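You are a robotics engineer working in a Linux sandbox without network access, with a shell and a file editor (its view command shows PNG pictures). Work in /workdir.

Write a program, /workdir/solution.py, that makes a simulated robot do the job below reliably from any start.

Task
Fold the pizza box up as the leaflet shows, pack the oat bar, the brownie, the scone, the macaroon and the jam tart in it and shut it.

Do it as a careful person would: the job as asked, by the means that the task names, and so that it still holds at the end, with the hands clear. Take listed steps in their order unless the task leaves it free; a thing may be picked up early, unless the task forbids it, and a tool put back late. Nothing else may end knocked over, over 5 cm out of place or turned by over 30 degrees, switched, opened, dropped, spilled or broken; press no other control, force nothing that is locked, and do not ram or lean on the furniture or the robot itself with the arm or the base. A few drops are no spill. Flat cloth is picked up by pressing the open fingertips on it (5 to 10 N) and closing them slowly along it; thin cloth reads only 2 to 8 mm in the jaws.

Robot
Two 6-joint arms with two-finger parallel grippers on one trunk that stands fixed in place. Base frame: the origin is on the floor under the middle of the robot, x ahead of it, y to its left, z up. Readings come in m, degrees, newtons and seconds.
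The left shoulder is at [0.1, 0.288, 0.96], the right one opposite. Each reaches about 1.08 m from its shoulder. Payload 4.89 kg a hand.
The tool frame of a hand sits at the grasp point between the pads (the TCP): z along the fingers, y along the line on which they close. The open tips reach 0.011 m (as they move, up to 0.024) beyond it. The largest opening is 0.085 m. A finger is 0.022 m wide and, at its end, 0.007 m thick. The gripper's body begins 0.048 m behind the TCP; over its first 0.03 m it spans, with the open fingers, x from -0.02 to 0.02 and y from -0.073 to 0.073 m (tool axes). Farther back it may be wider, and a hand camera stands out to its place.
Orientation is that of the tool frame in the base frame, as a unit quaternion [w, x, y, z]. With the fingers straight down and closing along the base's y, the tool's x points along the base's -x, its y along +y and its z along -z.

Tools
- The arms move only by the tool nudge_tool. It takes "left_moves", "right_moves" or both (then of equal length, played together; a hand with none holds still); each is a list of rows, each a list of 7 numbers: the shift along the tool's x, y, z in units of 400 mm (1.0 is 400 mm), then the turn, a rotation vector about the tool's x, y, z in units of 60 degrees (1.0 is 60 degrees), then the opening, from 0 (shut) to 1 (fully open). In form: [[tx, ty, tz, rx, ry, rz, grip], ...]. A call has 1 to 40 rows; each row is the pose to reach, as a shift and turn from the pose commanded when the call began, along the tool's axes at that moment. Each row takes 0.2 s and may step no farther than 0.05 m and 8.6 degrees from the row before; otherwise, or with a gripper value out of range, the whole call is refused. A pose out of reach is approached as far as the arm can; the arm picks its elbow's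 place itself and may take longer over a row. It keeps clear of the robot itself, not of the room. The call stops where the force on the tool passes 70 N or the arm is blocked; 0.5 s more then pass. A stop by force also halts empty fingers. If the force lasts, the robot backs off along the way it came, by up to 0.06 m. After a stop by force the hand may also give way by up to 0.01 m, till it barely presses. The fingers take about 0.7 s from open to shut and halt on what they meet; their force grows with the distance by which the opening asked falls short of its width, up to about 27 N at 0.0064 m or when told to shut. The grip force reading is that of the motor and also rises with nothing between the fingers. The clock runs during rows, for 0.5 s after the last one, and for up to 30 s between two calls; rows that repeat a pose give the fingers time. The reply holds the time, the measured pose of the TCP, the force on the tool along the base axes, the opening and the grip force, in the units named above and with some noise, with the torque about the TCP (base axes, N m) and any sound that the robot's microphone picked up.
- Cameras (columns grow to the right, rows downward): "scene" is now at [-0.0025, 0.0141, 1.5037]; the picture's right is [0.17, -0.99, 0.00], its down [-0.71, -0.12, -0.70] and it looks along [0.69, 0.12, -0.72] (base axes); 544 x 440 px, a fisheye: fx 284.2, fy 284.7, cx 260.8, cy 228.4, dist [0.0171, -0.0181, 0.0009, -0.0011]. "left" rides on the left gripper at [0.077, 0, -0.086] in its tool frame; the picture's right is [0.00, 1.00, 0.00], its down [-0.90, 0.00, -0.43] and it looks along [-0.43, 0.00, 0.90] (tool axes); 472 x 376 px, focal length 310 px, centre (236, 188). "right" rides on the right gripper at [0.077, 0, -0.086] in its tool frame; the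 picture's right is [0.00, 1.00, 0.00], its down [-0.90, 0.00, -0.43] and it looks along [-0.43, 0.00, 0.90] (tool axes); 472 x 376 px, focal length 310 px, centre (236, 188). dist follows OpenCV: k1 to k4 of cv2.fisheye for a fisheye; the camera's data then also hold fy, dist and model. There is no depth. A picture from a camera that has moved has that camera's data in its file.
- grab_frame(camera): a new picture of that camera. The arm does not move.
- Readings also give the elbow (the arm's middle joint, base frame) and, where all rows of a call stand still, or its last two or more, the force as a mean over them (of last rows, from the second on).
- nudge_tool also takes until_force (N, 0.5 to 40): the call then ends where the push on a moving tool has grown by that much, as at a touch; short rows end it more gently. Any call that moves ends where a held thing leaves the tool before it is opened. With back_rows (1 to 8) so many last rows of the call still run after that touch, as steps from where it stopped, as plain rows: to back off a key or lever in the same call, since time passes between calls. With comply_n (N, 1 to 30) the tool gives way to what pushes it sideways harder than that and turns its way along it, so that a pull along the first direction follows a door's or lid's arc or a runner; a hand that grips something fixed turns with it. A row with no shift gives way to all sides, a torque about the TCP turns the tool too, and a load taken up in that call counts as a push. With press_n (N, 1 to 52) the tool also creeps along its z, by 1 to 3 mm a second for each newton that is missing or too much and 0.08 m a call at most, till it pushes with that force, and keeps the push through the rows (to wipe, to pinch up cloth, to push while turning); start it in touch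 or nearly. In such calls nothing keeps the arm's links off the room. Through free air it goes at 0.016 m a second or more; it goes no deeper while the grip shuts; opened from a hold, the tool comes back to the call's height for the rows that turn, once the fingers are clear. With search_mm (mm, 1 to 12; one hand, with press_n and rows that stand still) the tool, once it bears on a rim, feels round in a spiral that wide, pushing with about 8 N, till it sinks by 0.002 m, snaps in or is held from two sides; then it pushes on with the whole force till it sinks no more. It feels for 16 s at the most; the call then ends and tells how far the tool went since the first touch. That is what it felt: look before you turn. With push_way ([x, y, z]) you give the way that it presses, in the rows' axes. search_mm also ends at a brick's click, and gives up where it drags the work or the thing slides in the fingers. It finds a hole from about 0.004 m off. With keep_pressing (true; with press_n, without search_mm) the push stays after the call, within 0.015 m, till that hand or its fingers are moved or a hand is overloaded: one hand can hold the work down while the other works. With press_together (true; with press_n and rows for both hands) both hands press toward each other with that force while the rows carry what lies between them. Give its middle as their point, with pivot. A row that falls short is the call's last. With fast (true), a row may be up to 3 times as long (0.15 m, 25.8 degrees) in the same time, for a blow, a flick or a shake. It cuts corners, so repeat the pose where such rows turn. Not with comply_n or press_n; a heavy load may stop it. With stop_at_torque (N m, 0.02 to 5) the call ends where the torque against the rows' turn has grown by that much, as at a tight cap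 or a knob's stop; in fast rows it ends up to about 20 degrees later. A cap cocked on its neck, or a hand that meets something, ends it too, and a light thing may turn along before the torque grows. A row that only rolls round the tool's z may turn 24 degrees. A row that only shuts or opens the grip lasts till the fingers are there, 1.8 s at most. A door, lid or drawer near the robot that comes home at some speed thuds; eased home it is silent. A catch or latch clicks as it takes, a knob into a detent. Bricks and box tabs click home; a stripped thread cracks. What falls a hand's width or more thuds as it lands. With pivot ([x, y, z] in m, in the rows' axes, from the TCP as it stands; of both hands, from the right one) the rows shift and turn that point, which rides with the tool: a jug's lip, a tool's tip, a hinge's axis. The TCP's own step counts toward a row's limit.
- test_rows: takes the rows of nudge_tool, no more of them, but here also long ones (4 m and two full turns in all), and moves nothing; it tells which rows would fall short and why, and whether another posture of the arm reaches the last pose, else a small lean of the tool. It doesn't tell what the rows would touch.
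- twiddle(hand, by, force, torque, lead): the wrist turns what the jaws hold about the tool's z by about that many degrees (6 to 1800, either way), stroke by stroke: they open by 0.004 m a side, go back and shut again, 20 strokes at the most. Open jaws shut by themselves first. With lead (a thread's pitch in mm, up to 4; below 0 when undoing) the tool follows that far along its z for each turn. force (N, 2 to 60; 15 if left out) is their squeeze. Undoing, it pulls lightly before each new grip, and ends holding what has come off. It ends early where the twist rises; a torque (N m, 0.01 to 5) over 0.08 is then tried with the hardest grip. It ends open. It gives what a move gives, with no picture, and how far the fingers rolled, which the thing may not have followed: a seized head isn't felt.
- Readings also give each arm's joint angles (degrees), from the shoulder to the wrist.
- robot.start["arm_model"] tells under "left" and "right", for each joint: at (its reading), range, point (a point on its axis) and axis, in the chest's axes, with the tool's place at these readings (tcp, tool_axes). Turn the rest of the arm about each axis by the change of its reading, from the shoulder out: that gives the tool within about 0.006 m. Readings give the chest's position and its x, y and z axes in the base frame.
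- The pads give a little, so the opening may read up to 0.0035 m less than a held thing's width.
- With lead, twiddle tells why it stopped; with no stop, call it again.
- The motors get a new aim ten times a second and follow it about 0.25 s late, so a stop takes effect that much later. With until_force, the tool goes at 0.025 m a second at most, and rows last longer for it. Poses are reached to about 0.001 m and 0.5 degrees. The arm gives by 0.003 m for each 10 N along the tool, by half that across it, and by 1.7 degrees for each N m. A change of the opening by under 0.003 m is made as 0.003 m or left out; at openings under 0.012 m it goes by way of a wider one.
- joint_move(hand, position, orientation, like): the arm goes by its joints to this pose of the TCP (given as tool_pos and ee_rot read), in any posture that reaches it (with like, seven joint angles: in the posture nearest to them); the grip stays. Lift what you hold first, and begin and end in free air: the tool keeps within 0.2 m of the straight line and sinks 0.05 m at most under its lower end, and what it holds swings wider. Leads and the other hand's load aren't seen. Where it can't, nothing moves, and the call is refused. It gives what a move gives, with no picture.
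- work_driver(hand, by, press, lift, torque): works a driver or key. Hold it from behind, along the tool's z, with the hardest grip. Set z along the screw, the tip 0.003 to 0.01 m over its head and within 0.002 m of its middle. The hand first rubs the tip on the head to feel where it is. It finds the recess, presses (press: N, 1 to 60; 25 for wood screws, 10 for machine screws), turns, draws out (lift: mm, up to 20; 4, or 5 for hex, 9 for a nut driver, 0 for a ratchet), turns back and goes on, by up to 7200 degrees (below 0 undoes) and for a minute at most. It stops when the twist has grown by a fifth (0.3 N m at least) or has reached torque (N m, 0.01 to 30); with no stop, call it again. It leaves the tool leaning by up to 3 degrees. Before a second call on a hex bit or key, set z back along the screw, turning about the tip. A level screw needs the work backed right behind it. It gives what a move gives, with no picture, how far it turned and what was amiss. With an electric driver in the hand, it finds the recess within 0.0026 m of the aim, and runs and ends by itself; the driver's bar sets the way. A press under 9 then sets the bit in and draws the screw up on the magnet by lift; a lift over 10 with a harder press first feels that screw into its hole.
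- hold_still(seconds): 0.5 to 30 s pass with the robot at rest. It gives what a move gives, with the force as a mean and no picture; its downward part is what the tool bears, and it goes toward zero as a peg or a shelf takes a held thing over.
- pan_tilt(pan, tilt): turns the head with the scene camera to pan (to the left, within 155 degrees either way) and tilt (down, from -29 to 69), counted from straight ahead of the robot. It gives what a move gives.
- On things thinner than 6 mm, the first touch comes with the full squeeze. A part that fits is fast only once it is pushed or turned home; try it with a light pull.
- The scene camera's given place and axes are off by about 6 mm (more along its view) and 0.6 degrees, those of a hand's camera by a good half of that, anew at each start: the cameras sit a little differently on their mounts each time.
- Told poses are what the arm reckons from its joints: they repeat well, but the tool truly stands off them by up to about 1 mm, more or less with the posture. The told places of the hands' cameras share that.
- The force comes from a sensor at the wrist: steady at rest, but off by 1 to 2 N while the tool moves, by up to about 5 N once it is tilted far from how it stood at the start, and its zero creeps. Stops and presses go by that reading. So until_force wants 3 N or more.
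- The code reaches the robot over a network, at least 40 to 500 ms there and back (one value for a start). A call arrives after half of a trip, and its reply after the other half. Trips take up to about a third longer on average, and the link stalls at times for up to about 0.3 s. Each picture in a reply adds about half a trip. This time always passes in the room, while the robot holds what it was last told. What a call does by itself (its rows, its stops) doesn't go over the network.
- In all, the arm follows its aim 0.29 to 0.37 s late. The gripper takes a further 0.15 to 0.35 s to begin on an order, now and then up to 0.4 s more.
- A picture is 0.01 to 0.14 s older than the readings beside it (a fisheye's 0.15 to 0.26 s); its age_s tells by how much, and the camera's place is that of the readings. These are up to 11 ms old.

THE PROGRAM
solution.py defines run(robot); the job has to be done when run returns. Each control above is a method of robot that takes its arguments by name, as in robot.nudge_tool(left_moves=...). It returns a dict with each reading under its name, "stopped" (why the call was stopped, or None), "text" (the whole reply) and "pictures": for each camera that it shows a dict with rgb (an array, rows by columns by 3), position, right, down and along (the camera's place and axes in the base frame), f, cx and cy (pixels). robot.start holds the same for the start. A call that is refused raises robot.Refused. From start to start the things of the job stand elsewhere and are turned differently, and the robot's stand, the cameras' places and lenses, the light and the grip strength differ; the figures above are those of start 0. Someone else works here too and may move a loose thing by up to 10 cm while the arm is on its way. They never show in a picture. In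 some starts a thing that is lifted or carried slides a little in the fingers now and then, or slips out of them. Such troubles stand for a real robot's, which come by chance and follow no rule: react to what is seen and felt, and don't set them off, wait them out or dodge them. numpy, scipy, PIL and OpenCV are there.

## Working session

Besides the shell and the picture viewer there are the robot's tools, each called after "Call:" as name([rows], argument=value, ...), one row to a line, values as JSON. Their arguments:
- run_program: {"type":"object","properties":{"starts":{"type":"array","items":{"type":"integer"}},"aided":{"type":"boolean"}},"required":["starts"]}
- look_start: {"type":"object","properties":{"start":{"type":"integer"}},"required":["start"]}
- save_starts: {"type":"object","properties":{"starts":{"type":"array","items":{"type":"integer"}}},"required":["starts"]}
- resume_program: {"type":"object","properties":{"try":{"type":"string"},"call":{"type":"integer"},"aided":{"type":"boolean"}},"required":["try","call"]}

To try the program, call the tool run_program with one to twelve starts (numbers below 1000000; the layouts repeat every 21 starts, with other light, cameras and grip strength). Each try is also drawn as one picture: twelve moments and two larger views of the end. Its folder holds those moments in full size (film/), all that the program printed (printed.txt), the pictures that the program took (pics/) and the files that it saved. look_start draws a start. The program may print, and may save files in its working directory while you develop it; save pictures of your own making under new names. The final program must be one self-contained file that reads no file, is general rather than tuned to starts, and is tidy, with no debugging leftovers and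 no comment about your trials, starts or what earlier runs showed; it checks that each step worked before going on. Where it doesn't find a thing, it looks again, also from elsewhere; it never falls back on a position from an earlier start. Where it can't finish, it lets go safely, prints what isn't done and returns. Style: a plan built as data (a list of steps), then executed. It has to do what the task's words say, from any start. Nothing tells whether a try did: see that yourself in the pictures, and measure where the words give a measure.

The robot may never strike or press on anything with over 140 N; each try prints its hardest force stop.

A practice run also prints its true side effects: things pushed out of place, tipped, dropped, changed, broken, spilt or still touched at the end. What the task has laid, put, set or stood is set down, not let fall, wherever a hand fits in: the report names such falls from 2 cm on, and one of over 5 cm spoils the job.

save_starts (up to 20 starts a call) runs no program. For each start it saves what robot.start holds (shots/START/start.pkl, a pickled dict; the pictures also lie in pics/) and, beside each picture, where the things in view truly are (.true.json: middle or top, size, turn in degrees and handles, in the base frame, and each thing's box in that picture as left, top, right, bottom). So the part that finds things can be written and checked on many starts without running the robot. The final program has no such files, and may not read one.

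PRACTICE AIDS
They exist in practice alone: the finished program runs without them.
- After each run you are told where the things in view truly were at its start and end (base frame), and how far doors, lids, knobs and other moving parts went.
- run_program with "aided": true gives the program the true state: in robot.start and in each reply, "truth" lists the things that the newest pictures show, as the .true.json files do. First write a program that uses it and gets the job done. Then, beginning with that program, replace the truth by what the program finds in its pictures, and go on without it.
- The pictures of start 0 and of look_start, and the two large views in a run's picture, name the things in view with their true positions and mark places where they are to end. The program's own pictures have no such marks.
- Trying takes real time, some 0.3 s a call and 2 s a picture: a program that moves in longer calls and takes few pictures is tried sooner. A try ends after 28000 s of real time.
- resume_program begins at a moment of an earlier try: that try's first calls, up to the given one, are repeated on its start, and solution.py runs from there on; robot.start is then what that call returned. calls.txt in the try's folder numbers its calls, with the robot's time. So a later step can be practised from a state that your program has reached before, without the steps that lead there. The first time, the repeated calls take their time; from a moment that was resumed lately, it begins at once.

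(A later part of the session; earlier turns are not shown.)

Call:
run_program(starts=[108,119,121,125,110,111,105,106,112,113,114,116], aided=true)

```text
start 108: the program ran to its end; ended at 1534 s after 630 calls; force stops 0; side effects: none; picture: runs/051_start108/film.png
truly, at the start (base frame, m): pizza box middle [0.628, -0.379, 0.741], turned 150.0 degrees; oat bar middle [0.933, -0.173, 0.76], turned -137.0 degrees; pizza box inside top [0.627, -0.38, 0.743], turned 150.0 degrees; brownie middle [1.001, -0.1, 0.762], turned 143.0 degrees; scone middle [0.847, -0.145, 0.763], turned 157.0 degrees; macaroon middle [0.904, -0.078, 0.763], turned 47.0 degrees; jam tart middle [0.966, -0.015, 0.76], turned 47.0 degrees; pizza box back wall middle [0.567, -0.484, 0.741], turned to -0.0 degrees (shut 90.0, open 0.0); pizza box right back ear middle [0.466, -0.426, 0.741], turned to 0.0 degrees (shut 90.0, open 0.0); pizza box right side middle [0.527, -0.321, 0.741], turned to 0.0 degrees (shut 90.0, open 0.0); pizza box left back ear middle [0.668, -0.542, 0.741], turned to 0.0 degrees (shut 90.0, open 0.0); pizza box lid middle [0.509, -0.585, 0.741], turned to 0.0 degrees (shut 90.0, open 0.0); leaflet middle [0.817, -0.581, 0.888], turned -135.0 degrees; pizza box left side middle [0.729, -0.437, 0.741], turned to 0.0 degrees (shut 90.0, open 0.0); pizza box right lid wing middle [0.415, -0.535, 0.741], turned to 0.0 degrees (shut 90.0, open 0.0); pizza box left lid wing middle [0.599, -0.642, 0.741], turned to 0.0 degrees (shut 90.0, open 0.0)
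truly, at the end (base frame, m): pizza box middle [0.703, -0.265, 0.741], turned 135.0 degrees; oat bar middle [0.665, -0.304, 0.753], turned -45.0 degrees; pizza box inside top [0.702, -0.266, 0.743], turned 135.0 degrees; brownie middle [0.702, -0.269, 0.755], turned -45.0 degrees; scone middle [0.669, -0.225, 0.756], turned 171.0 degrees; macaroon middle [0.745, -0.302, 0.756], turned 32.0 degrees; jam tart middle [0.739, -0.228, 0.753], turned 32.0 degrees; pizza box right side middle [0.638, -0.2, 0.767], turned to 89.1 degrees (shut 90.0, open 0.0); pizza box right back ear middle [0.592, -0.286, 0.767], turned to 90.0 degrees (shut 90.0, open 0.0); pizza box wall top middle [0.769, -0.198, 0.792], turned to 86.0 degrees (shut 90.0, open 0.0); pizza box right lid wing middle [0.5, -0.346, 0.844], turned to 90.7 degrees (shut 90.0, open 0.0); pizza box inner wall middle [0.766, -0.201, 0.767], turned to 93.1 degrees (shut 90.0, open 0.0); pizza box back wall middle [0.621, -0.347, 0.757], turned to 37.1 degrees (shut 90.0, open 0.0); pizza box front wall middle [0.771, -0.196, 0.767], turned to 89.4 degrees (shut 90.0, open 0.0); pizza box lid middle [0.555, -0.414, 0.826], turned to -0.7 degrees (shut 90.0, open 0.0); pizza box left back ear middle [0.683, -0.376, 0.767], turned to 89.9 degrees (shut 90.0, open 0.0)
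truly, parts that move: pizza box back wall turns from 90 (shut) to 0 (open) degrees: -0 at the start, -0.3 to 38 on the way, 37.1 at the end; pizza box right back ear turns from 90 (shut) to 0 (open) degrees: 0 at the start, -4.7 to 151.9 on the way, 90 at the end; pizza box right side turns from 90 (shut) to 0 (open) degrees: 0 at the start, 0 to 136.9 on the way, 89.1 at the end; pizza box left back ear turns from 90 (shut) to 0 (open) degrees: 0 at the start, -4 to 151.2 on the way, 89.9 at the end; pizza box lid turns from 90 (shut) to 0 (open) degrees: 0 at the start, -1.3 to 0.2 on the way, -0.7 at the end; pizza box left side turns from 90 (shut) to 0 (open) degrees: 0 at the start, 0 to 136.5 on the way, 89.1 at the end; pizza box right lid wing turns from 90 (shut) to 0 (open) degrees: 0 at the start, -1 to 152.4 on the way, 90.7 at the end; pizza box left lid wing turns from 90 (shut) to 0 (open) degrees: 0 at the start, 0 to 153.5 on the way, 91.4 at the end
shut the lid: the hands cannot both get at the lid
shut the lid: the hands cannot both get at the lid
shut the lid: the hands cannot both get at the lid
shut the lid: the hands cannot both get at the lid
shut the lid: the hands cannot both get at the lid
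Not done: shut the lid; take the hands away

start 119: the program ran to its end; ended at 640 s after 255 calls; force stops 0; side effects: none; picture: runs/051_start119/film.png
truly, at the start (base frame, m): pizza box middle [0.574, -0.533, 0.741], turned 137.0 degrees; oat bar middle [0.806, -0.198, 0.76], turned 67.0 degrees; pizza box inside top [0.573, -0.534, 0.743], turned 137.0 degrees; brownie middle [0.774, -0.293, 0.762], turned -13.0 degrees; scone middle [0.897, -0.19, 0.763], turned 1.0 degrees; macaroon middle [0.871, -0.274, 0.763], turned -109.0 degrees; jam tart middle [0.841, -0.356, 0.76], turned -109.0 degrees; pizza box right back ear middle [0.407, -0.542, 0.741], turned to 0.0 degrees (shut 90.0, open 0.0); pizza box right side middle [0.489, -0.453, 0.741], turned to 0.0 degrees (shut 90.0, open 0.0); pizza box right lid wing middle [0.331, -0.636, 0.741], turned to 0.0 degrees (shut 90.0, open 0.0); pizza box back wall middle [0.491, -0.622, 0.741], turned to -0.0 degrees (shut 90.0, open 0.0); pizza box right front ear middle [0.573, -0.364, 0.741], turned to -0.0 degrees (shut 90.0, open 0.0); pizza box lid middle [0.411, -0.707, 0.741], turned to 0.0 degrees (shut 90.0, open 0.0); pizza box front wall middle [0.658, -0.444, 0.741], turned to -0.0 degrees (shut 90.0, open 0.0); leaflet middle [0.69, -0.7, 0.888], turned -135.0 degrees; pizza box left back ear middle [0.576, -0.701, 0.741], turned to 0.0 degrees (shut 90.0, open 0.0)
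truly, at the end (base frame, m): pizza box middle [0.499, -0.49, 0.741], turned 135.0 degrees; oat bar middle [0.806, -0.198, 0.76], turned 67.0 degrees; pizza box inside top [0.498, -0.491, 0.743], turned 135.0 degrees; brownie middle [0.774, -0.293, 0.762], turned -13.0 degrees; scone middle [0.897, -0.19, 0.763], turned 1.0 degrees; macaroon middle [0.871, -0.274, 0.763], turned -109.0 degrees; jam tart middle [0.841, -0.356, 0.76], turned -109.0 degrees; pizza box right side middle [0.433, -0.423, 0.766], turned to 83.1 degrees (shut 90.0, open 0.0); pizza box left side middle [0.566, -0.558, 0.766], turned to 81.4 degrees (shut 90.0, open 0.0); pizza box right front ear middle [0.52, -0.377, 0.77], turned to 87.6 degrees (shut 90.0, open 0.0); pizza box left front ear middle [0.613, -0.471, 0.771], turned to 87.0 degrees (shut 90.0, open 0.0); pizza box right back ear middle [0.346, -0.508, 0.766], turned to -0.7 degrees (shut 90.0, open 0.0); pizza box left back ear middle [0.48, -0.643, 0.766], turned to -1.0 degrees (shut 90.0, open 0.0); pizza box back wall middle [0.413, -0.576, 0.742], turned to 0.2 degrees (shut 90.0, open 0.0); pizza box front wall middle [0.586, -0.404, 0.742], turned to 0.0 degrees (shut 90.0, open 0.0); pizza box wall top middle [0.606, -0.385, 0.742], turned to -0.0 degrees (shut 90.0, open 0.0)
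truly, parts that move: pizza box right back ear turns from 90 (shut) to 0 (open) degrees: 0 at the start, -10.8 to 0.1 on the way, -0.7 at the end; pizza box right side turns from 90 (shut) to 0 (open) degrees: 0 at the start, 0 to 139.8 on the way, 83.1 at the end; pizza box right lid wing turns from 90 (shut) to 0 (open) degrees: 0 at the start, 0 to 0 on the way, 0 at the end; pizza box back wall turns from 90 (shut) to 0 (open) degrees: -0 at the start, -0 to 0.2 on the way, 0.2 at the end; pizza box right front ear turns from 90 (shut) to 0 (open) degrees: -0 at the start, -10.9 to 147.2 on the way, 87.6 at the end; pizza box lid turns from 90 (shut) to 0 (open) degrees: 0 at the start, 0 to 0 on the way, 0 at the end; pizza box front wall turns from 90 (shut) to 0 (open) degrees: -0 at the start, -0 to 0.1 on the way, 0 at the end; pizza box left back ear turns from 90 (shut) to 0 (open) degrees: 0 at the start, -5.2 to 0.3 on the way, -1 at the end
fold the near side up: the near side did not come up with the finger
fold the near back ear in: the hands cannot both get at it
fold the near back ear in: the hands cannot both get at it
fold the near back ear in: the hands cannot both get at it
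fold the near back ear in: the hands cannot both get at it
fold the near back ear in: the hands cannot both get at it
Not done: fold the near back ear in; fold the far back ear in; stand the front wall up; roll the front wall over its ears and lock it; bring the lid within reach of both hands; fold the back wall up; lay the lid on the table; fold the near wing up; fold the far wing up; fold the flap up; raise the lid; push the box fully onto the table; pack the oat bar; pack the brownie; pack the scone; pack the macaroon; pack the jam tart; see that all five are in the box; shut the lid; take the hands away

start 121: the program ran to its end; ended at 1477 s after 677 calls; force stops 1, the hardest at 71 N; side effects: bake board was pushed out of place; bake box flap is still touched; picture: runs/051_start121/film.png
truly, at the start (base frame, m): pizza box middle [0.711, -0.38, 0.741], turned 134.0 degrees; oat bar middle [0.955, -0.181, 0.76], turned -125.0 degrees; pizza box inside top [0.709, -0.381, 0.743], turned 134.0 degrees; brownie middle [1.007, -0.096, 0.762], turned 155.0 degrees; scone middle [0.864, -0.171, 0.763], turned 169.0 degrees; macaroon middle [0.908, -0.094, 0.763], turned 59.0 degrees; jam tart middle [0.955, -0.02, 0.76], turned 59.0 degrees; pizza box right back ear middle [0.542, -0.379, 0.741], turned to 0.0 degrees (shut 90.0, open 0.0); pizza box right side middle [0.63, -0.295, 0.741], turned to 0.0 degrees (shut 90.0, open 0.0); pizza box right lid wing middle [0.462, -0.469, 0.741], turned to 0.0 degrees (shut 90.0, open 0.0); pizza box back wall middle [0.622, -0.464, 0.741], turned to -0.0 degrees (shut 90.0, open 0.0); pizza box lid middle [0.538, -0.544, 0.741], turned to 0.0 degrees (shut 90.0, open 0.0); pizza box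 right front ear middle [0.719, -0.211, 0.741], turned to -0.0 degrees (shut 90.0, open 0.0); pizza box lid flap middle [0.457, -0.621, 0.741], turned to 0.0 degrees (shut 90.0, open 0.0); pizza box front wall middle [0.799, -0.296, 0.741], turned to -0.0 degrees (shut 90.0, open 0.0); pizza box left back ear middle [0.703, -0.548, 0.741], turned to 0.0 degrees (shut 90.0, open 0.0)
truly, at the end (base frame, m): pizza box middle [0.798, -0.26, 0.761], turned 20.0 degrees; oat bar middle [0.781, -0.208, 0.772], turned 18.0 degrees; pizza box inside top [0.798, -0.258, 0.762], turned 20.0 degrees; brownie middle [0.8, -0.255, 0.774], turned 111.0 degrees; scone middle [0.855, -0.241, 0.762], turned 44.0 degrees; macaroon middle [0.752, -0.28, 0.787], turned -69.0 degrees; jam tart middle [0.821, -0.308, 0.771], turned -70.0 degrees; pizza box lid flap middle [0.823, -0.2, 0.965], turned to 83.9 degrees (shut 90.0, open 0.0); pizza box left lid wing middle [0.713, -0.208, 0.901], turned to 81.6 degrees (shut 90.0, open 0.0); pizza box lid middle [0.79, -0.159, 0.885], turned to 55.9 degrees (shut 90.0, open 0.0); pizza box wall top middle [0.84, -0.344, 0.81], turned to 84.7 degrees (shut 90.0, open 0.0); pizza box left side middle [0.718, -0.289, 0.805], turned to 88.8 degrees (shut 90.0, open 0.0); pizza box right lid wing middle [0.876, -0.149, 0.863], turned to 89.2 degrees (shut 90.0, open 0.0); pizza box inner wall middle [0.834, -0.342, 0.786], turned to 94.4 degrees (shut 90.0, open 0.0); pizza box front wall middle [0.836, -0.349, 0.785], turned to 89.4 degrees (shut 90.0, open 0.0); pizza box left back ear middle [0.712, -0.192, 0.799], turned to 89.7 degrees (shut 90.0, open 0.0)
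truly, parts that move: pizza box right back ear turns from 90 (shut) to 0 (open) degrees: 0 at the start, -1.1 to 152.9 on the way, 90.8 at the end; pizza box right side turns from 90 (shut) to 0 (open) degrees: 0 at the start, 0 to 134.8 on the way, 89.1 at the end; pizza box right lid wing turns from 90 (shut) to 0 (open) degrees: 0 at the start, -2.4 to 151.2 on the way, 89.2 at the end; pizza box back wall turns from 90 (shut) to 0 (open) degrees: -0 at the start, -0.5 to 90.5 on the way, 48.2 at the end; pizza box lid turns from 90 (shut) to 0 (open) degrees: 0 at the start, -2 to 89 on the way, 55.9 at the end; pizza box right front ear turns from 90 (shut) to 0 (open) degrees: -0 at the start, -1.2 to 147.3 on the way, 89.6 at the end; pizza box lid flap turns from 90 (shut) to 0 (open) degrees: 0 at the start, 0 to 151.1 on the way, 83.9 at the end; pizza box front wall turns from 90 (shut) to 0 (open) degrees: -0 at the start, -0.1 to 93 on the way, 89.4 at the end
shut the lid: there is no free way for the right hand
shut the lid: the lid did not stay shut
shut the lid: the carton is not seen where it should be
shut the lid: the right hand was stopped: stopped in row 14 (right hand): the force on the tool passed its limit at 71 N (the readings are from after the stop); the commanded pose is now the measured one
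shut the lid: the carton is not seen where it should be
Not done: shut the lid; take the hands away

start 125: the program ran to its end; ended at 1647 s after 680 calls; force stops 0; side effects: none; picture: runs/051_start125/film.png
truly, at the start (base frame, m): pizza box middle [0.631, -0.38, 0.741], turned 142.0 degrees; oat bar middle [0.858, -0.182, 0.76], turned 149.0 degrees; pizza box inside top [0.63, -0.381, 0.743], turned 142.0 degrees; brownie middle [0.947, -0.228, 0.762], turned 69.0 degrees; scone middle [0.862, -0.091, 0.763], turned 83.0 degrees; macaroon middle [0.942, -0.128, 0.763], turned -27.0 degrees; jam tart middle [1.019, -0.17, 0.76], turned -27.0 degrees; pizza box back wall middle [0.556, -0.475, 0.741], turned to -0.0 degrees (shut 90.0, open 0.0); leaflet middle [0.752, -0.639, 0.888], turned -135.0 degrees; pizza box lid middle [0.484, -0.567, 0.741], turned to 0.0 degrees (shut 90.0, open 0.0); pizza box left back ear middle [0.648, -0.547, 0.741], turned to 0.0 degrees (shut 90.0, open 0.0); pizza box right back ear middle [0.464, -0.403, 0.741], turned to 0.0 degrees (shut 90.0, open 0.0); pizza box left lid wing middle [0.565, -0.636, 0.741], turned to 0.0 degrees (shut 90.0, open 0.0); pizza box right lid wing middle [0.398, -0.504, 0.741], turned to 0.0 degrees (shut 90.0, open 0.0); pizza box left side middle [0.723, -0.452, 0.741], turned to 0.0 degrees (shut 90.0, open 0.0); pizza box right side middle [0.539, -0.308, 0.741], turned to 0.0 degrees (shut 90.0, open 0.0)
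truly, at the end (base frame, m): pizza box middle [0.683, -0.291, 0.741], turned 136.0 degrees
truly, parts that move: pizza box back wall turns from 90 (shut) to 0 (open) degrees: -0 at the start, -0.3 to 90.5 on the way, 64.2 at the end; pizza box lid turns from 90 (shut) to 0 (open) degrees: 0 at the start, -1.2 to 107.4 on the way, 106.6 at the end; pizza box left back ear turns from 90 (shut) to 0 (open) degrees: 0 at the start, -5.5 to 172 on the way, 172 at the end; pizza box right back ear turns from 90 (shut) to 0 (open) degrees: 0 at the start, -4.3 to 172 on the way, 172 at the end; pizza box left lid wing turns from 90 (shut) to 0 (open) degrees: 0 at the start, 0 to 154.8 on the way, 92.2 at the end; pizza box right lid wing turns from 90 (shut) to 0 (open) degrees: 0 at the start, -2.7 to 152.6 on the way, 107.6 at the end; pizza box left side turns from 90 (shut) to 0 (open) degrees: 0 at the start, 0 to 137.2 on the way, 88.2 at the end; pizza box right side turns from 90 (shut) to 0 (open) degrees: 0 at the start, 0 to 136.6 on the way, 88.2 at the end
shut the lid: the lid did not stay shut
shut the lid: the lid did not stay shut
shut the lid: the carton is not seen where it should be
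The box is folded, packed and shut.

start 110: the program ran to its end; ended at 1175 s after 519 calls; force stops 0; side effects: bake flapjack broken; picture: runs/051_start110/film.png
truly, at the start (base frame, m): pizza box middle [0.785, 0.035, 0.741], turned -175.0 degrees; oat bar middle [0.769, 0.463, 0.76], turned 128.0 degrees; pizza box inside top [0.786, 0.033, 0.743], turned -175.0 degrees; brownie middle [0.836, 0.389, 0.762], turned 48.0 degrees; scone middle [0.805, 0.547, 0.763], turned 62.0 degrees; macaroon middle [0.866, 0.484, 0.763], turned -48.0 degrees; jam tart middle [0.924, 0.417, 0.76], turned -48.0 degrees; pizza box right back ear middle [0.68, -0.096, 0.741], turned to 0.0 degrees (shut 90.0, open 0.0); pizza box right side middle [0.669, 0.025, 0.741], turned to 0.0 degrees (shut 90.0, open 0.0); pizza box right lid wing middle [0.701, -0.215, 0.741], turned to 0.0 degrees (shut 90.0, open 0.0); pizza box right front ear middle [0.658, 0.147, 0.741], turned to -0.0 degrees (shut 90.0, open 0.0); pizza box back wall middle [0.796, -0.086, 0.741], turned to -0.0 degrees (shut 90.0, open 0.0); pizza box lid middle [0.807, -0.202, 0.741], turned to 0.0 degrees (shut 90.0, open 0.0); pizza box front wall middle [0.775, 0.156, 0.741], turned to -0.0 degrees (shut 90.0, open 0.0); pizza box wall top middle [0.772, 0.185, 0.741], turned to -0.0 degrees (shut 90.0, open 0.0); pizza box inner wall middle [0.77, 0.212, 0.741], turned to 0.0 degrees (shut 90.0, open 0.0)
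truly, at the end (base frame, m): pizza box middle [0.73, 0.13, 0.741], turned -179.0 degrees; oat bar middle [0.764, 0.459, 0.76], turned 130.0 degrees; pizza box inside top [0.73, 0.128, 0.743], turned -179.0 degrees; brownie middle [0.836, 0.389, 0.762], turned 48.0 degrees; scone middle [0.805, 0.547, 0.763], turned 62.0 degrees; macaroon middle [0.866, 0.484, 0.763], turned -48.0 degrees; jam tart middle [0.924, 0.417, 0.76], turned -48.0 degrees; serving board middle [0.834, 0.454, 0.745], turned 42.0 degrees; pizza box wall top middle [0.729, 0.223, 0.792], turned to 88.2 degrees (shut 90.0, open 0.0); pizza box front wall middle [0.729, 0.227, 0.767], turned to 89.4 degrees (shut 90.0, open 0.0); pizza box inner wall middle [0.729, 0.22, 0.767], turned to 91.0 degrees (shut 90.0, open 0.0); pizza box left side middle [0.822, 0.131, 0.767], turned to 89.2 degrees (shut 90.0, open 0.0); pizza box right side middle [0.638, 0.129, 0.767], turned to 89.2 degrees (shut 90.0, open 0.0)
truly, parts that move: pizza box right back ear turns from 90 (shut) to 0 (open) degrees: 0 at the start, -3.8 to 152.7 on the way, 90.5 at the end; pizza box right side turns from 90 (shut) to 0 (open) degrees: 0 at the start, 0 to 136.4 on the way, 89.2 at the end; pizza box right lid wing turns from 90 (shut) to 0 (open) degrees: 0 at the start, -1 to 159.4 on the way, 95 at the end; pizza box right front ear turns from 90 (shut) to 0 (open) degrees: -0 at the start, -3.9 to 147.2 on the way, 89.6 at the end; pizza box back wall turns from 90 (shut) to 0 (open) degrees: -0 at the start, -0 to 37.2 on the way, 37.2 at the end; pizza box lid turns from 90 (shut) to 0 (open) degrees: 0 at the start, -1.3 to 0.2 on the way, -1.1 at the end; pizza box front wall turns from 90 (shut) to 0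 (open) degrees: -0 at the start, -0.2 to 92.8 on the way, 89.4 at the end; pizza box wall top turns from 90 (shut) to 0 (open) degrees: -0 at the start, -0.1 to 93.7 on the way, 88.2 at the end
pack the oat bar: the oat bar is not between the fingers
pack the oat bar: the oat bar is not between the fingers
pack the oat bar: the oat bar is not between the fingers
pack the oat bar: the oat bar is not between the fingers
pack the oat bar: the oat bar is not between the fingers
Not done: pack the oat bar; pack the brownie; pack the scone; pack the macaroon; pack the jam tart; see that all five are in the box; shut the lid; take the hands away

start 111: the program ran to its end; ended at 1571 s after 680 calls; force stops 1, the hardest at 70 N; side effects: none; picture: runs/051_start111/film.png
truly, at the start (base frame, m): pizza box middle [0.774, 0.055, 0.741], turned 178.0 degrees; oat bar middle [0.85, 0.407, 0.76], turned -146.0 degrees; pizza box inside top [0.774, 0.053, 0.743], turned 178.0 degrees; brownie middle [0.928, 0.47, 0.762], turned 134.0 degrees; scone middle [0.768, 0.449, 0.763], turned 148.0 degrees; macaroon middle [0.835, 0.506, 0.763], turned 38.0 degrees; jam tart middle [0.905, 0.559, 0.76], turned 38.0 degrees; pizza box right side middle [0.657, 0.06, 0.741], turned to 0.0 degrees (shut 90.0, open 0.0); pizza box right back ear middle [0.652, -0.061, 0.741], turned to 0.0 degrees (shut 90.0, open 0.0); pizza box right front ear middle [0.663, 0.182, 0.741], turned to -0.0 degrees (shut 90.0, open 0.0); pizza box back wall middle [0.769, -0.067, 0.741], turned to -0.0 degrees (shut 90.0, open 0.0); pizza box right lid wing middle [0.657, -0.182, 0.741], turned to 0.0 degrees (shut 90.0, open 0.0); pizza box inner wall middle [0.782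, 0.233, 0.741], turned to 0.0 degrees (shut 90.0, open 0.0); pizza box front wall middle [0.779, 0.177, 0.741], turned to -0.0 degrees (shut 90.0, open 0.0); pizza box wall top middle [0.781, 0.205, 0.741], turned to -0.0 degrees (shut 90.0, open 0.0); serving board middle [0.863, 0.471, 0.745], turned 128.0 degrees
truly, at the end (base frame, m): pizza box middle [0.687, 0.134, 0.741], turned 179.0 degrees; pizza box right front ear middle [0.627, 0.229, 0.767], turned to 89.6 degrees (shut 90.0, open 0.0); pizza box wall top middle [0.689, 0.228, 0.792], turned to 88.6 degrees (shut 90.0, open 0.0); pizza box lid flap middle [0.689, 0.219, 0.792], turned to 90.7 degrees (shut 90.0, open 0.0); pizza box front wall middle [0.689, 0.231, 0.767], turned to 89.4 degrees (shut 90.0, open 0.0); pizza box right lid wing middle [0.599, 0.134, 0.783], turned to 87.9 degrees (shut 90.0, open 0.0); pizza box right side middle [0.595, 0.136, 0.767], turned to 89.7 degrees (shut 90.0, open 0.0)
truly, parts that move: pizza box right side turns from 90 (shut) to 0 (open) degrees: 0 at the start, -0.1 to 136 on the way, 89.7 at the end; pizza box right back ear turns from 90 (shut) to 0 (open) degrees: 0 at the start, -3 to 152.9 on the way, 89.4 at the end; pizza box right front ear turns from 90 (shut) to 0 (open) degrees: -0 at the start, -3 to 147.2 on the way, 89.6 at the end; pizza box back wall turns from 90 (shut) to 0 (open) degrees: -0 at the start, -0.1 to 90.5 on the way, 86.9 at the end; pizza box right lid wing turns from 90 (shut) to 0 (open) degrees: 0 at the start, -1.5 to 154.9 on the way, 87.9 at the end; pizza box inner wall turns from 90 (shut) to 0 (open) degrees: 0 at the start, 0 to 122.4 on the way, 90.5 at the end; pizza box front wall turns from 90 (shut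) to 0 (open) degrees: -0 at the start, -0.2 to 92.9 on the way, 89.4 at the end; pizza box wall top turns from 90 (shut) to 0 (open) degrees: -0 at the start, -0 to 95.1 on the way, 88.6 at the end
fold the near side up: the left hand was stopped: stopped in row 3 (right hand): the force on the tool passed its limit at 70 N (the readings are from after the stop); the commanded pose is now the measured one
shut the lid: the lid did not stay shut
shut the lid: the lid did not stay shut
The box is folded, packed and shut.

start 105: the program ran to its end; ended at 1582 s after 660 calls; force stops 0; side effects: none; picture: runs/051_start105/film.png
truly, at the start (base frame, m): pizza box middle [0.757, 0.064, 0.741], turned -173.0 degrees; oat bar middle [0.97, 0.447, 0.76], turned -38.0 degrees; pizza box inside top [0.757, 0.063, 0.743], turned -173.0 degrees; brownie middle [0.887, 0.503, 0.762], turned -118.0 degrees; scone middle [0.955, 0.357, 0.763], turned -104.0 degrees; macaroon middle [0.88, 0.403, 0.763], turned 146.0 degrees; jam tart middle [0.809, 0.454, 0.76], turned 146.0 degrees; pizza box right side middle [0.641, 0.049, 0.741], turned to 0.0 degrees (shut 90.0, open 0.0); pizza box right back ear middle [0.657, -0.071, 0.741], turned to 0.0 degrees (shut 90.0, open 0.0); pizza box right front ear middle [0.626, 0.17, 0.741], turned to -0.0 degrees (shut 90.0, open 0.0); pizza box back wall middle [0.773, -0.057, 0.741], turned to -0.0 degrees (shut 90.0, open 0.0); pizza box front wall middle [0.741, 0.185, 0.741], turned to -0.0 degrees (shut 90.0, open 0.0); pizza box right lid wing middle [0.683, -0.189, 0.741], turned to 0.0 degrees (shut 90.0, open 0.0); pizza box wall top middle [0.738, 0.213, 0.741], turned to -0.0 degrees (shut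 90.0, open 0.0); pizza box inner wall middle [0.734, 0.241, 0.741], turned to 0.0 degrees (shut 90.0, open 0.0); pizza box lid middle [0.788, -0.172, 0.741], turned to 0.0 degrees (shut 90.0, open 0.0)
truly, at the end (base frame, m): pizza box middle [0.739, 0.129, 0.741], turned 180.0 degrees; pizza box wall top middle [0.74, 0.223, 0.792], turned to 88.1 degrees (shut 90.0, open 0.0); pizza box right lid wing middle [0.652, 0.128, 0.773], turned to 89.7 degrees (shut 90.0, open 0.0); pizza box front wall middle [0.74, 0.226, 0.767], turned to 89.4 degrees (shut 90.0, open 0.0); pizza box lid flap middle [0.74, 0.215, 0.774], turned to 92.1 degrees (shut 90.0, open 0.0); pizza box right side middle [0.648, 0.13, 0.767], turned to 90.6 degrees (shut 90.0, open 0.0)
truly, parts that move: pizza box right side turns from 90 (shut) to 0 (open) degrees: 0 at the start, 0 to 137.3 on the way, 90.6 at the end; pizza box right back ear turns from 90 (shut) to 0 (open) degrees: 0 at the start, -5.7 to 152 on the way, 90 at the end; pizza box right front ear turns from 90 (shut) to 0 (open) degrees: -0 at the start, -5.7 to 146.9 on the way, 89.6 at the end; pizza box back wall turns from 90 (shut) to 0 (open) degrees: -0 at the start, -0.1 to 90.5 on the way, 90.1 at the end; pizza box front wall turns from 90 (shut) to 0 (open) degrees: -0 at the start, -0.1 to 92.9 on the way, 89.4 at the end; pizza box right lid wing turns from 90 (shut) to 0 (open) degrees: 0 at the start, -1.2 to 155.4 on the way, 89.7 at the end; pizza box wall top turns from 90 (shut) to 0 (open) degrees: -0 at the start, -0 to 93.9 on the way, 88.1 at the end; pizza box inner wall turns from 90 (shut) to 0 (open) degrees: 0 at the start, 0 to 123 on the way, 91.1 at the end
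pack the jam tart: the fingers came down on the jam tart
shut the lid: the lid did not stay shut
shut the lid: the lid did not stay shut
The box is folded, packed and shut.

start 106: the program ran to its end; ended at 1607 s after 695 calls; force stops 0; side effects: none; picture: runs/051_start106/film.png
truly, at the start (base frame, m): pizza box middle [0.714, 0.07, 0.741], turned -179.0 degrees; oat bar middle [0.871, 0.449, 0.76], turned -17.0 degrees; pizza box inside top [0.715, 0.069, 0.743], turned -179.0 degrees; brownie middle [0.773, 0.471, 0.762], turned -97.0 degrees; scone middle [0.889, 0.36, 0.763], turned -83.0 degrees; macaroon middle [0.803, 0.376, 0.763], turned 167.0 degrees; jam tart middle [0.717, 0.397, 0.76], turned 167.0 degrees; pizza box right back ear middle [0.6, -0.053, 0.741], turned to 0.0 degrees (shut 90.0, open 0.0); pizza box right lid wing middle [0.612, -0.173, 0.741], turned to 0.0 degrees (shut 90.0, open 0.0); pizza box right side middle [0.598, 0.068, 0.741], turned to 0.0 degrees (shut 90.0, open 0.0); pizza box back wall middle [0.717, -0.051, 0.741], turned to -0.0 degrees (shut 90.0, open 0.0); pizza box lid middle [0.719, -0.168, 0.741], turned to 0.0 degrees (shut 90.0, open 0.0); pizza box right front ear middle [0.596, 0.191, 0.741], turned to -0.0 degrees (shut 90.0, open 0.0); pizza box lid flap middle [0.721, -0.28, 0.741], turned to 0.0 degrees (shut 90.0, open 0.0); pizza box left back ear middle [0.833, -0.049, 0.741], turned to 0.0 degrees (shut 90.0, open 0.0); pizza box left lid wing middle [0.826, -0.169, 0.741], turned to 0.0 degrees (shut 90.0, open 0.0)
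truly, at the end (base frame, m): pizza box middle [0.691, 0.129, 0.741], turned 180.0 degrees; pizza box right lid wing middle [0.605, 0.128, 0.773], turned to 92.9 degrees (shut 90.0, open 0.0); pizza box right side middle [0.6, 0.129, 0.767], turned to 91.4 degrees (shut 90.0, open 0.0); pizza box wall top middle [0.691, 0.222, 0.792], turned to 86.7 degrees (shut 90.0, open 0.0); pizza box lid flap middle [0.691, 0.214, 0.774], turned to 93.7 degrees (shut 90.0, open 0.0); pizza box front wall middle [0.691, 0.226, 0.767], turned to 89.4 degrees (shut 90.0, open 0.0); pizza box inner wall middle [0.691, 0.219, 0.767], turned to 92.5 degrees (shut 90.0, open 0.0); pizza box lid middle [0.691, 0.124, 0.793], turned to 88.8 degrees (shut 90.0, open 0.0)
truly, parts that move: pizza box right back ear turns from 90 (shut) to 0 (open) degrees: 0 at the start, -2.7 to 152.5 on the way, 90 at the end; pizza box right lid wing turns from 90 (shut) to 0 (open) degrees: 0 at the start, -1.4 to 156.6 on the way, 92.9 at the end; pizza box right side turns from 90 (shut) to 0 (open) degrees: 0 at the start, 0 to 135.8 on the way, 91.4 at the end; pizza box back wall turns from 90 (shut) to 0 (open) degrees: -0 at the start, -0 to 90.5 on the way, 90.3 at the end; pizza box lid turns from 90 (shut) to 0 (open) degrees: 0 at the start, -2.1 to 88.8 on the way, 88.8 at the end; pizza box right front ear turns from 90 (shut) to 0 (open) degrees: -0 at the start, -2.7 to 147.8 on the way, 89.6 at the end; pizza box lid flap turns from 90 (shut) to 0 (open) degrees: 0 at the start, 0 to 157.1 on the way, 93.7 at the end; pizza box left back ear turns from 90 (shut) to 0 (open) degrees: 0 at the start, -9.3 to 151.5 on the way, 90 at the end
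fold the flap up: the edge of the flap was not felt
fold the flap up: the edge of the flap was not felt
shut the lid: the lid did not stay shut
The box is folded, packed and shut.

start 112: the program ran to its end; ended at 862 s after 344 calls; force stops 1, the hardest at 70 N; side effects: none; picture: runs/051_start112/film.png
truly, at the start (base frame, m): pizza box middle [0.724, 0.024, 0.741], turned 174.0 degrees; oat bar middle [0.874, 0.427, 0.76], turned -29.0 degrees; pizza box inside top [0.724, 0.022, 0.743], turned 174.0 degrees; brownie middle [0.783, 0.469, 0.762], turned -109.0 degrees; scone middle [0.874, 0.335, 0.763], turned -95.0 degrees; macaroon middle [0.792, 0.37, 0.763], turned 155.0 degrees; jam tart middle [0.713, 0.408, 0.76], turned 155.0 degrees; pizza box right back ear middle [0.595, -0.084, 0.741], turned to 0.0 degrees (shut 90.0, open 0.0); pizza box right side middle [0.608, 0.037, 0.741], turned to 0.0 degrees (shut 90.0, open 0.0); pizza box right lid wing middle [0.591, -0.205, 0.741], turned to 0.0 degrees (shut 90.0, open 0.0); pizza box back wall middle [0.71, -0.097, 0.741], turned to -0.0 degrees (shut 90.0, open 0.0); pizza box lid middle [0.698, -0.213, 0.741], turned to 0.0 degrees (shut 90.0, open 0.0); pizza box right front ear middle [0.621, 0.158, 0.741], turned to -0.0 degrees (shut 90.0, open 0.0); pizza box front wall middle [0.737, 0.145, 0.741], turned to -0.0 degrees (shut 90.0, open 0.0); pizza box left back ear middle [0.826, -0.109, 0.741], turned to 0.0 degrees (shut 90.0, open 0.0); pizza box left side middle [0.84, 0.011, 0.741], turned to 0.0 degrees (shut 90.0, open 0.0)
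truly, at the end (base frame, m): pizza box middle [0.639, 0.073, 0.741], turned 180.0 degrees; pizza box inside top [0.639, 0.071, 0.743], turned 180.0 degrees; scone middle [0.874, 0.335, 0.763], turned -95.0 degrees; jam tart middle [0.713, 0.408, 0.76], turned 155.0 degrees; pizza box wall top middle [0.64, 0.166, 0.791], turned to 91.1 degrees (shut 90.0, open 0.0); pizza box inner wall middle [0.64, 0.162, 0.767], turned to 88.1 degrees (shut 90.0, open 0.0); pizza box front wall middle [0.64, 0.17, 0.767], turned to 89.4 degrees (shut 90.0, open 0.0); pizza box right back ear middle [0.575, -0.02, 0.767], turned to 89.7 degrees (shut 90.0, open 0.0); pizza box left back ear middle [0.702, -0.021, 0.767], turned to 90.2 degrees (shut 90.0, open 0.0); pizza box back wall middle [0.638, -0.049, 0.742], turned to 0.2 degrees (shut 90.0, open 0.0); pizza box left front ear middle [0.702, 0.166, 0.767], turned to 89.6 degrees (shut 90.0, open 0.0); pizza box right side middle [0.547, 0.073, 0.767], turned to 89.4 degrees (shut 90.0, open 0.0); pizza box left side middle [0.731, 0.072, 0.767], turned to 89.6 degrees (shut 90.0, open 0.0); pizza box lid middle [0.637, -0.166, 0.742], turned to -0.3 degrees (shut 90.0, open 0.0); pizza box right lid wing middle [0.531, -0.168, 0.742], turned to -0.0 degrees (shut 90.0, open 0.0); pizza box left lid wing middle [0.744, -0.17, 0.742], turned to 0.1 degrees (shut 90.0, open 0.0)
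truly, parts that move: pizza box right back ear turns from 90 (shut) to 0 (open) degrees: 0 at the start, -3 to 153 on the way, 89.7 at the end; pizza box right side turns from 90 (shut) to 0 (open) degrees: 0 at the start, 0 to 136 on the way, 89.4 at the end; pizza box right lid wing turns from 90 (shut) to 0 (open) degrees: 0 at the start, 0 to 0 on the way, -0 at the end; pizza box back wall turns from 90 (shut) to 0 (open) degrees: -0 at the start, -1.2 to 0.5 on the way, 0.2 at the end; pizza box lid turns from 90 (shut) to 0 (open) degrees: 0 at the start, -0.4 to 0.1 on the way, -0.3 at the end; pizza box right front ear turns from 90 (shut) to 0 (open) degrees: -0 at the start, -3.1 to 147.6 on the way, 89.6 at the end; pizza box front wall turns from 90 (shut) to 0 (open) degrees: -0 at the start, -0.2 to 92.9 on the way, 89.4 at the end; pizza box left back ear turns from 90 (shut) to 0 (open) degrees: 0 at the start, -7 to 152.1 on the way, 90.2 at the end
roll the front wall over its ears and lock it: the right hand was stopped: stopped in row 8 (right hand): the force on the tool passed its limit at 70 N (the readings are from after the stop); the commanded pose is now the measured one
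roll the front wall over its ears and lock it: the inner wall did not roll over
roll the front wall over its ears and lock it: the inner wall did not roll over
roll the front wall over its ears and lock it: the inner wall did not roll over
roll the front wall over its ears and lock it: the inner wall did not roll over
Not done: roll the front wall over its ears and lock it; bring the lid within reach of both hands; fold the back wall up; lay the lid on the table; fold the near wing up; fold the far wing up; fold the flap up; raise the lid; push the box fully onto the table; pack the oat bar; pack the brownie; pack the scone; pack the macaroon; pack the jam tart; see that all five are in the box; shut the lid; take the hands away

start 113: the program ran to its end; ended at 1767 s after 673 calls; force stops 0; side effects: none; picture: runs/051_start113/film.png
truly, at the start (base frame, m): pizza box middle [0.749, 0.087, 0.741], turned -174.0 degrees; oat bar middle [0.867, 0.519, 0.76], turned 44.0 degrees; pizza box inside top [0.75, 0.085, 0.743], turned -174.0 degrees; brownie middle [0.8, 0.444, 0.762], turned -36.0 degrees; scone middle [0.954, 0.492, 0.763], turned -22.0 degrees; macaroon middle [0.897, 0.424, 0.763], turned -132.0 degrees; jam tart middle [0.837, 0.36, 0.76], turned -132.0 degrees; pizza box right back ear middle [0.645, -0.045, 0.741], turned to 0.0 degrees (shut 90.0, open 0.0); pizza box right side middle [0.633, 0.075, 0.741], turned to 0.0 degrees (shut 90.0, open 0.0); pizza box right lid wing middle [0.667, -0.164, 0.741], turned to 0.0 degrees (shut 90.0, open 0.0); pizza box back wall middle [0.761, -0.035, 0.741], turned to -0.0 degrees (shut 90.0, open 0.0); pizza box right front ear middle [0.622, 0.197, 0.741], turned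 to -0.0 degrees (shut 90.0, open 0.0); pizza box lid middle [0.772, -0.151, 0.741], turned to 0.0 degrees (shut 90.0, open 0.0); pizza box front wall middle [0.738, 0.208, 0.741], turned to -0.0 degrees (shut 90.0, open 0.0); pizza box inner wall middle [0.732, 0.264, 0.741], turned to 0.0 degrees (shut 90.0, open 0.0); pizza box wall top middle [0.735, 0.236, 0.741], turned to -0.0 degrees (shut 90.0, open 0.0)
truly, at the end (base frame, m): pizza box middle [0.739, 0.133, 0.741], turned 178.0 degrees; pizza box wall top middle [0.743, 0.226, 0.792], turned to 88.2 degrees (shut 90.0, open 0.0); pizza box right lid wing middle [0.654, 0.135, 0.777], turned to 96.8 degrees (shut 90.0, open 0.0); pizza box right side middle [0.648, 0.137, 0.767], turned to 90.9 degrees (shut 90.0, open 0.0); pizza box lid flap middle [0.743, 0.219, 0.78], turned to 92.6 degrees (shut 90.0, open 0.0); pizza box front wall middle [0.743, 0.23, 0.767], turned to 89.4 degrees (shut 90.0, open 0.0)
truly, parts that move: pizza box right back ear turns from 90 (shut) to 0 (open) degrees: 0 at the start, -5.2 to 153 on the way, 90 at the end; pizza box right side turns from 90 (shut) to 0 (open) degrees: 0 at the start, -0.1 to 137.1 on the way, 90.9 at the end; pizza box right lid wing turns from 90 (shut) to 0 (open) degrees: 0 at the start, -1.6 to 162.6 on the way, 96.8 at the end; pizza box back wall turns from 90 (shut) to 0 (open) degrees: -0 at the start, -0.2 to 90.5 on the way, 89.4 at the end; pizza box right front ear turns from 90 (shut) to 0 (open) degrees: -0 at the start, -5.2 to 146.9 on the way, 89.6 at the end; pizza box lid turns from 90 (shut) to 0 (open) degrees: 0 at the start, -1 to 91.6 on the way, 87.8 at the end; pizza box front wall turns from 90 (shut) to 0 (open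) degrees: -0 at the start, -0.2 to 93.1 on the way, 89.4 at the end; pizza box inner wall turns from 90 (shut) to 0 (open) degrees: 0 at the start, 0 to 122.2 on the way, 91 at the end
shut the lid: the lid did not stay shut
shut the lid: the lid did not stay shut
shut the lid: the lid did not stay shut
The box is folded, packed and shut.

start 114: the program ran to its end; ended at 1676 s after 667 calls; force stops 1, the hardest at 70 N; side effects: none; picture: runs/051_start114/film.png
truly, at the start (base frame, m): pizza box middle [0.778, 0.022, 0.741], turned 168.0 degrees; oat bar middle [0.845, 0.451, 0.76], turned 59.0 degrees; pizza box inside top [0.778, 0.02, 0.743], turned 168.0 degrees; brownie middle [0.799, 0.362, 0.762], turned -21.0 degrees; scone middle [0.936, 0.448, 0.763], turned -7.0 degrees; macaroon middle [0.899, 0.368, 0.763], turned -117.0 degrees; jam tart middle [0.857, 0.29, 0.76], turned -117.0 degrees; pizza box right back ear middle [0.639, -0.073, 0.741], turned to 0.0 degrees (shut 90.0, open 0.0); pizza box right side middle [0.664, 0.046, 0.741], turned to 0.0 degrees (shut 90.0, open 0.0); pizza box right lid wing middle [0.623, -0.193, 0.741], turned to 0.0 degrees (shut 90.0, open 0.0); pizza box back wall middle [0.753, -0.098, 0.741], turned to -0.0 degrees (shut 90.0, open 0.0); pizza box right front ear middle [0.69, 0.166, 0.741], turned to -0.0 degrees (shut 90.0, open 0.0); pizza box lid middle [0.728, -0.211, 0.741], turned to 0.0 degrees (shut 90.0, open 0.0); pizza box front wall middle [0.803, 0.141, 0.741], turned to -0.0 degrees (shut 90.0, open 0.0); pizza box wall top middle [0.809, 0.168, 0.741], turned to -0.0 degrees (shut 90.0, open 0.0); pizza box left back ear middle [0.867, -0.121, 0.741],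 turned to 0.0 degrees (shut 90.0, open 0.0)
truly, at the end (base frame, m): pizza box middle [0.736, 0.096, 0.741], turned 180.0 degrees; oat bar middle [0.737, 0.04, 0.753], turned 179.0 degrees; pizza box inside top [0.736, 0.094, 0.743], turned 180.0 degrees; brownie middle [0.739, 0.091, 0.755], turned 90.0 degrees; scone middle [0.684, 0.1, 0.756], turned -36.0 degrees; macaroon middle [0.792, 0.098, 0.756], turned -118.0 degrees; jam tart middle [0.738, 0.146, 0.753], turned -117.0 degrees; pizza box wall top middle [0.736, 0.189, 0.792], turned to 87.6 degrees (shut 90.0, open 0.0); pizza box lid flap middle [0.735, 0.001, 0.955], turned to 92.5 degrees (shut 90.0, open 0.0); pizza box right lid wing middle [0.647, -0.008, 0.868], turned to 87.9 degrees (shut 90.0, open 0.0); pizza box right side middle [0.644, 0.096, 0.767], turned to 89.8 degrees (shut 90.0, open 0.0); pizza box inner wall middle [0.736, 0.185, 0.767], turned to 91.5 degrees (shut 90.0, open 0.0); pizza box front wall middle [0.736, 0.192, 0.767], turned to 89.4 degrees (shut 90.0, open 0.0); pizza box lid middle [0.735, -0.029, 0.867], turned to 53.0 degrees (shut 90.0, open 0.0); pizza box right back ear middle [0.671, 0.002, 0.767], turned to 88.8 degrees (shut 90.0, open 0.0); pizza box left lid wing middle [0.822, -0.01, 0.868], turned to 87.9 degrees (shut 90.0, open 0.0)
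truly, parts that move: pizza box right back ear turns from 90 (shut) to 0 (open) degrees: 0 at the start, -10.4 to 152.1 on the way, 88.8 at the end; pizza box right side turns from 90 (shut) to 0 (open) degrees: 0 at the start, 0 to 139.6 on the way, 89.8 at the end; pizza box right lid wing turns from 90 (shut) to 0 (open) degrees: 0 at the start, -2.3 to 154.9 on the way, 87.9 at the end; pizza box back wall turns from 90 (shut) to 0 (open) degrees: -0 at the start, -0.1 to 90.5 on the way, 42.6 at the end; pizza box right front ear turns from 90 (shut) to 0 (open) degrees: -0 at the start, -10.4 to 146.5 on the way, 89.6 at the end; pizza box lid turns from 90 (shut) to 0 (open) degrees: 0 at the start, -1 to 89.1 on the way, 53 at the end; pizza box front wall turns from 90 (shut) to 0 (open) degrees: -0 at the start, -0.1 to 92.7 on the way, 89.4 at the end; pizza box wall top turns from 90 (shut) to 0 (open) degrees: -0 at the start, -0.2 to 93.2 on the way, 87.6 at the end
fold the near side up: the left hand was stopped: stopped in row 3 (right hand): the force on the tool passed its limit at 70 N (the readings are from after the stop); the commanded pose is now the measured one
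shut the lid: the lid did not stay shut
shut the lid: the lid did not stay shut
shut the lid: the carton is not seen where it should be
shut the lid: the carton is not seen where it should be
shut the lid: the carton is not seen where it should be
Not done: shut the lid; take the hands away

start 116: the program ran to its end; ended at 1708 s after 684 calls; force stops 0; side effects: none; picture: runs/051_start116/film.png
truly, at the start (base frame, m): pizza box middle [0.83, -0.023, 0.741], turned 155.0 degrees; oat bar middle [0.935, 0.373, 0.76], turned -58.0 degrees; pizza box inside top [0.83, -0.024, 0.743], turned 155.0 degrees; brownie middle [0.876, 0.454, 0.762], turned -138.0 degrees; scone middle [0.89, 0.293, 0.763], turned -124.0 degrees; macaroon middle [0.836, 0.363, 0.763], turned 126.0 degrees; jam tart middle [0.786, 0.435, 0.76], turned 126.0 degrees; pizza box right back ear middle [0.673, -0.082, 0.741], turned to 0.0 degrees (shut 90.0, open 0.0); pizza box right lid wing middle [0.63, -0.195, 0.741], turned to 0.0 degrees (shut 90.0, open 0.0); serving board middle [0.871, 0.389, 0.745], turned -144.0 degrees; pizza box right side middle [0.725, 0.027, 0.741], turned to 0.0 degrees (shut 90.0, open 0.0); pizza box back wall middle [0.778, -0.133, 0.741], turned to -0.0 degrees (shut 90.0, open 0.0); pizza box lid middle [0.728, -0.238, 0.741], turned to 0.0 degrees (shut 90.0, open 0.0); pizza box lid flap middle [0.68, -0.339, 0.741], turned to 0.0 degrees (shut 90.0, open 0.0); pizza box right front ear middle [0.778, 0.138, 0.741], turned to -0.0 degrees (shut 90.0, open 0.0)
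truly, at the end (base frame, m): pizza box middle [0.786, 0.103, 0.741], turned 176.0 degrees; oat bar middle [0.783, 0.046, 0.753], turned -4.0 degrees; pizza box inside top [0.786, 0.101, 0.743], turned 176.0 degrees; brownie middle [0.788, 0.098, 0.755], turned 176.0 degrees; scone middle [0.734, 0.108, 0.756], turned -128.0 degrees; macaroon middle [0.843, 0.102, 0.756], turned 123.0 degrees; jam tart middle [0.79, 0.154, 0.753], turned 122.0 degrees; pizza box wall top middle [0.792, 0.196, 0.792], turned to 75.5 degrees (shut 90.0, open 0.0); pizza box lid middle [0.78, 0.01, 0.867], turned to 57.8 degrees (shut 90.0, open 0.0); pizza box inner wall middle [0.792, 0.192, 0.769], turned to 103.4 degrees (shut 90.0, open 0.0); pizza box front wall middle [0.792, 0.199, 0.767], turned to 89.6 degrees (shut 90.0, open 0.0); pizza box back wall middle [0.779, -0.009, 0.762], turned to 53.5 degrees (shut 90.0, open 0.0); pizza box right lid wing middle [0.693, 0.035, 0.863], turned to 84.8 degrees (shut 90.0, open 0.0); pizza box left side middle [0.878, 0.097, 0.767], turned to 88.9 degrees (shut 90.0, open 0.0); pizza box lid flap middle [0.784, 0.062, 0.945], turned to 90.5 degrees (shut 90.0, open 0.0); pizza box right side middle [0.694, 0.108, 0.767], turned to 88.8 degrees (shut 90.0, open 0.0)
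truly, parts that move: pizza box right back ear turns from 90 (shut) to 0 (open) degrees: 0 at the start, -3.7 to 152.4 on the way, 90.8 at the end; pizza box right lid wing turns from 90 (shut) to 0 (open) degrees: 0 at the start, -2 to 152.6 on the way, 84.8 at the end; pizza box right side turns from 90 (shut) to 0 (open) degrees: 0 at the start, 0 to 136.3 on the way, 88.8 at the end; pizza box back wall turns from 90 (shut) to 0 (open) degrees: -0 at the start, -0 to 90.5 on the way, 53.5 at the end; pizza box lid turns from 90 (shut) to 0 (open) degrees: 0 at the start, -1.2 to 91.6 on the way, 57.8 at the end; pizza box lid flap turns from 90 (shut) to 0 (open) degrees: 0 at the start, 0 to 151.5 on the way, 90.5 at the end; pizza box right front ear turns from 90 (shut) to 0 (open) degrees: -0 at the start, -3.7 to 146.7 on the way, 89.6 at the end; pizza box front wall turns from 90 (shut) to 0 (open) degrees: -0 at the start, -0.2 to 93.1 on the way, 89.6 at the end
shut the lid: the lid did not stay shut
shut the lid: the lid did not stay shut
shut the lid: the lid did not stay shut
shut the lid: the lid did not stay shut
shut the lid: the lid catches on something
Not done: shut the lid; take the hands away
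```

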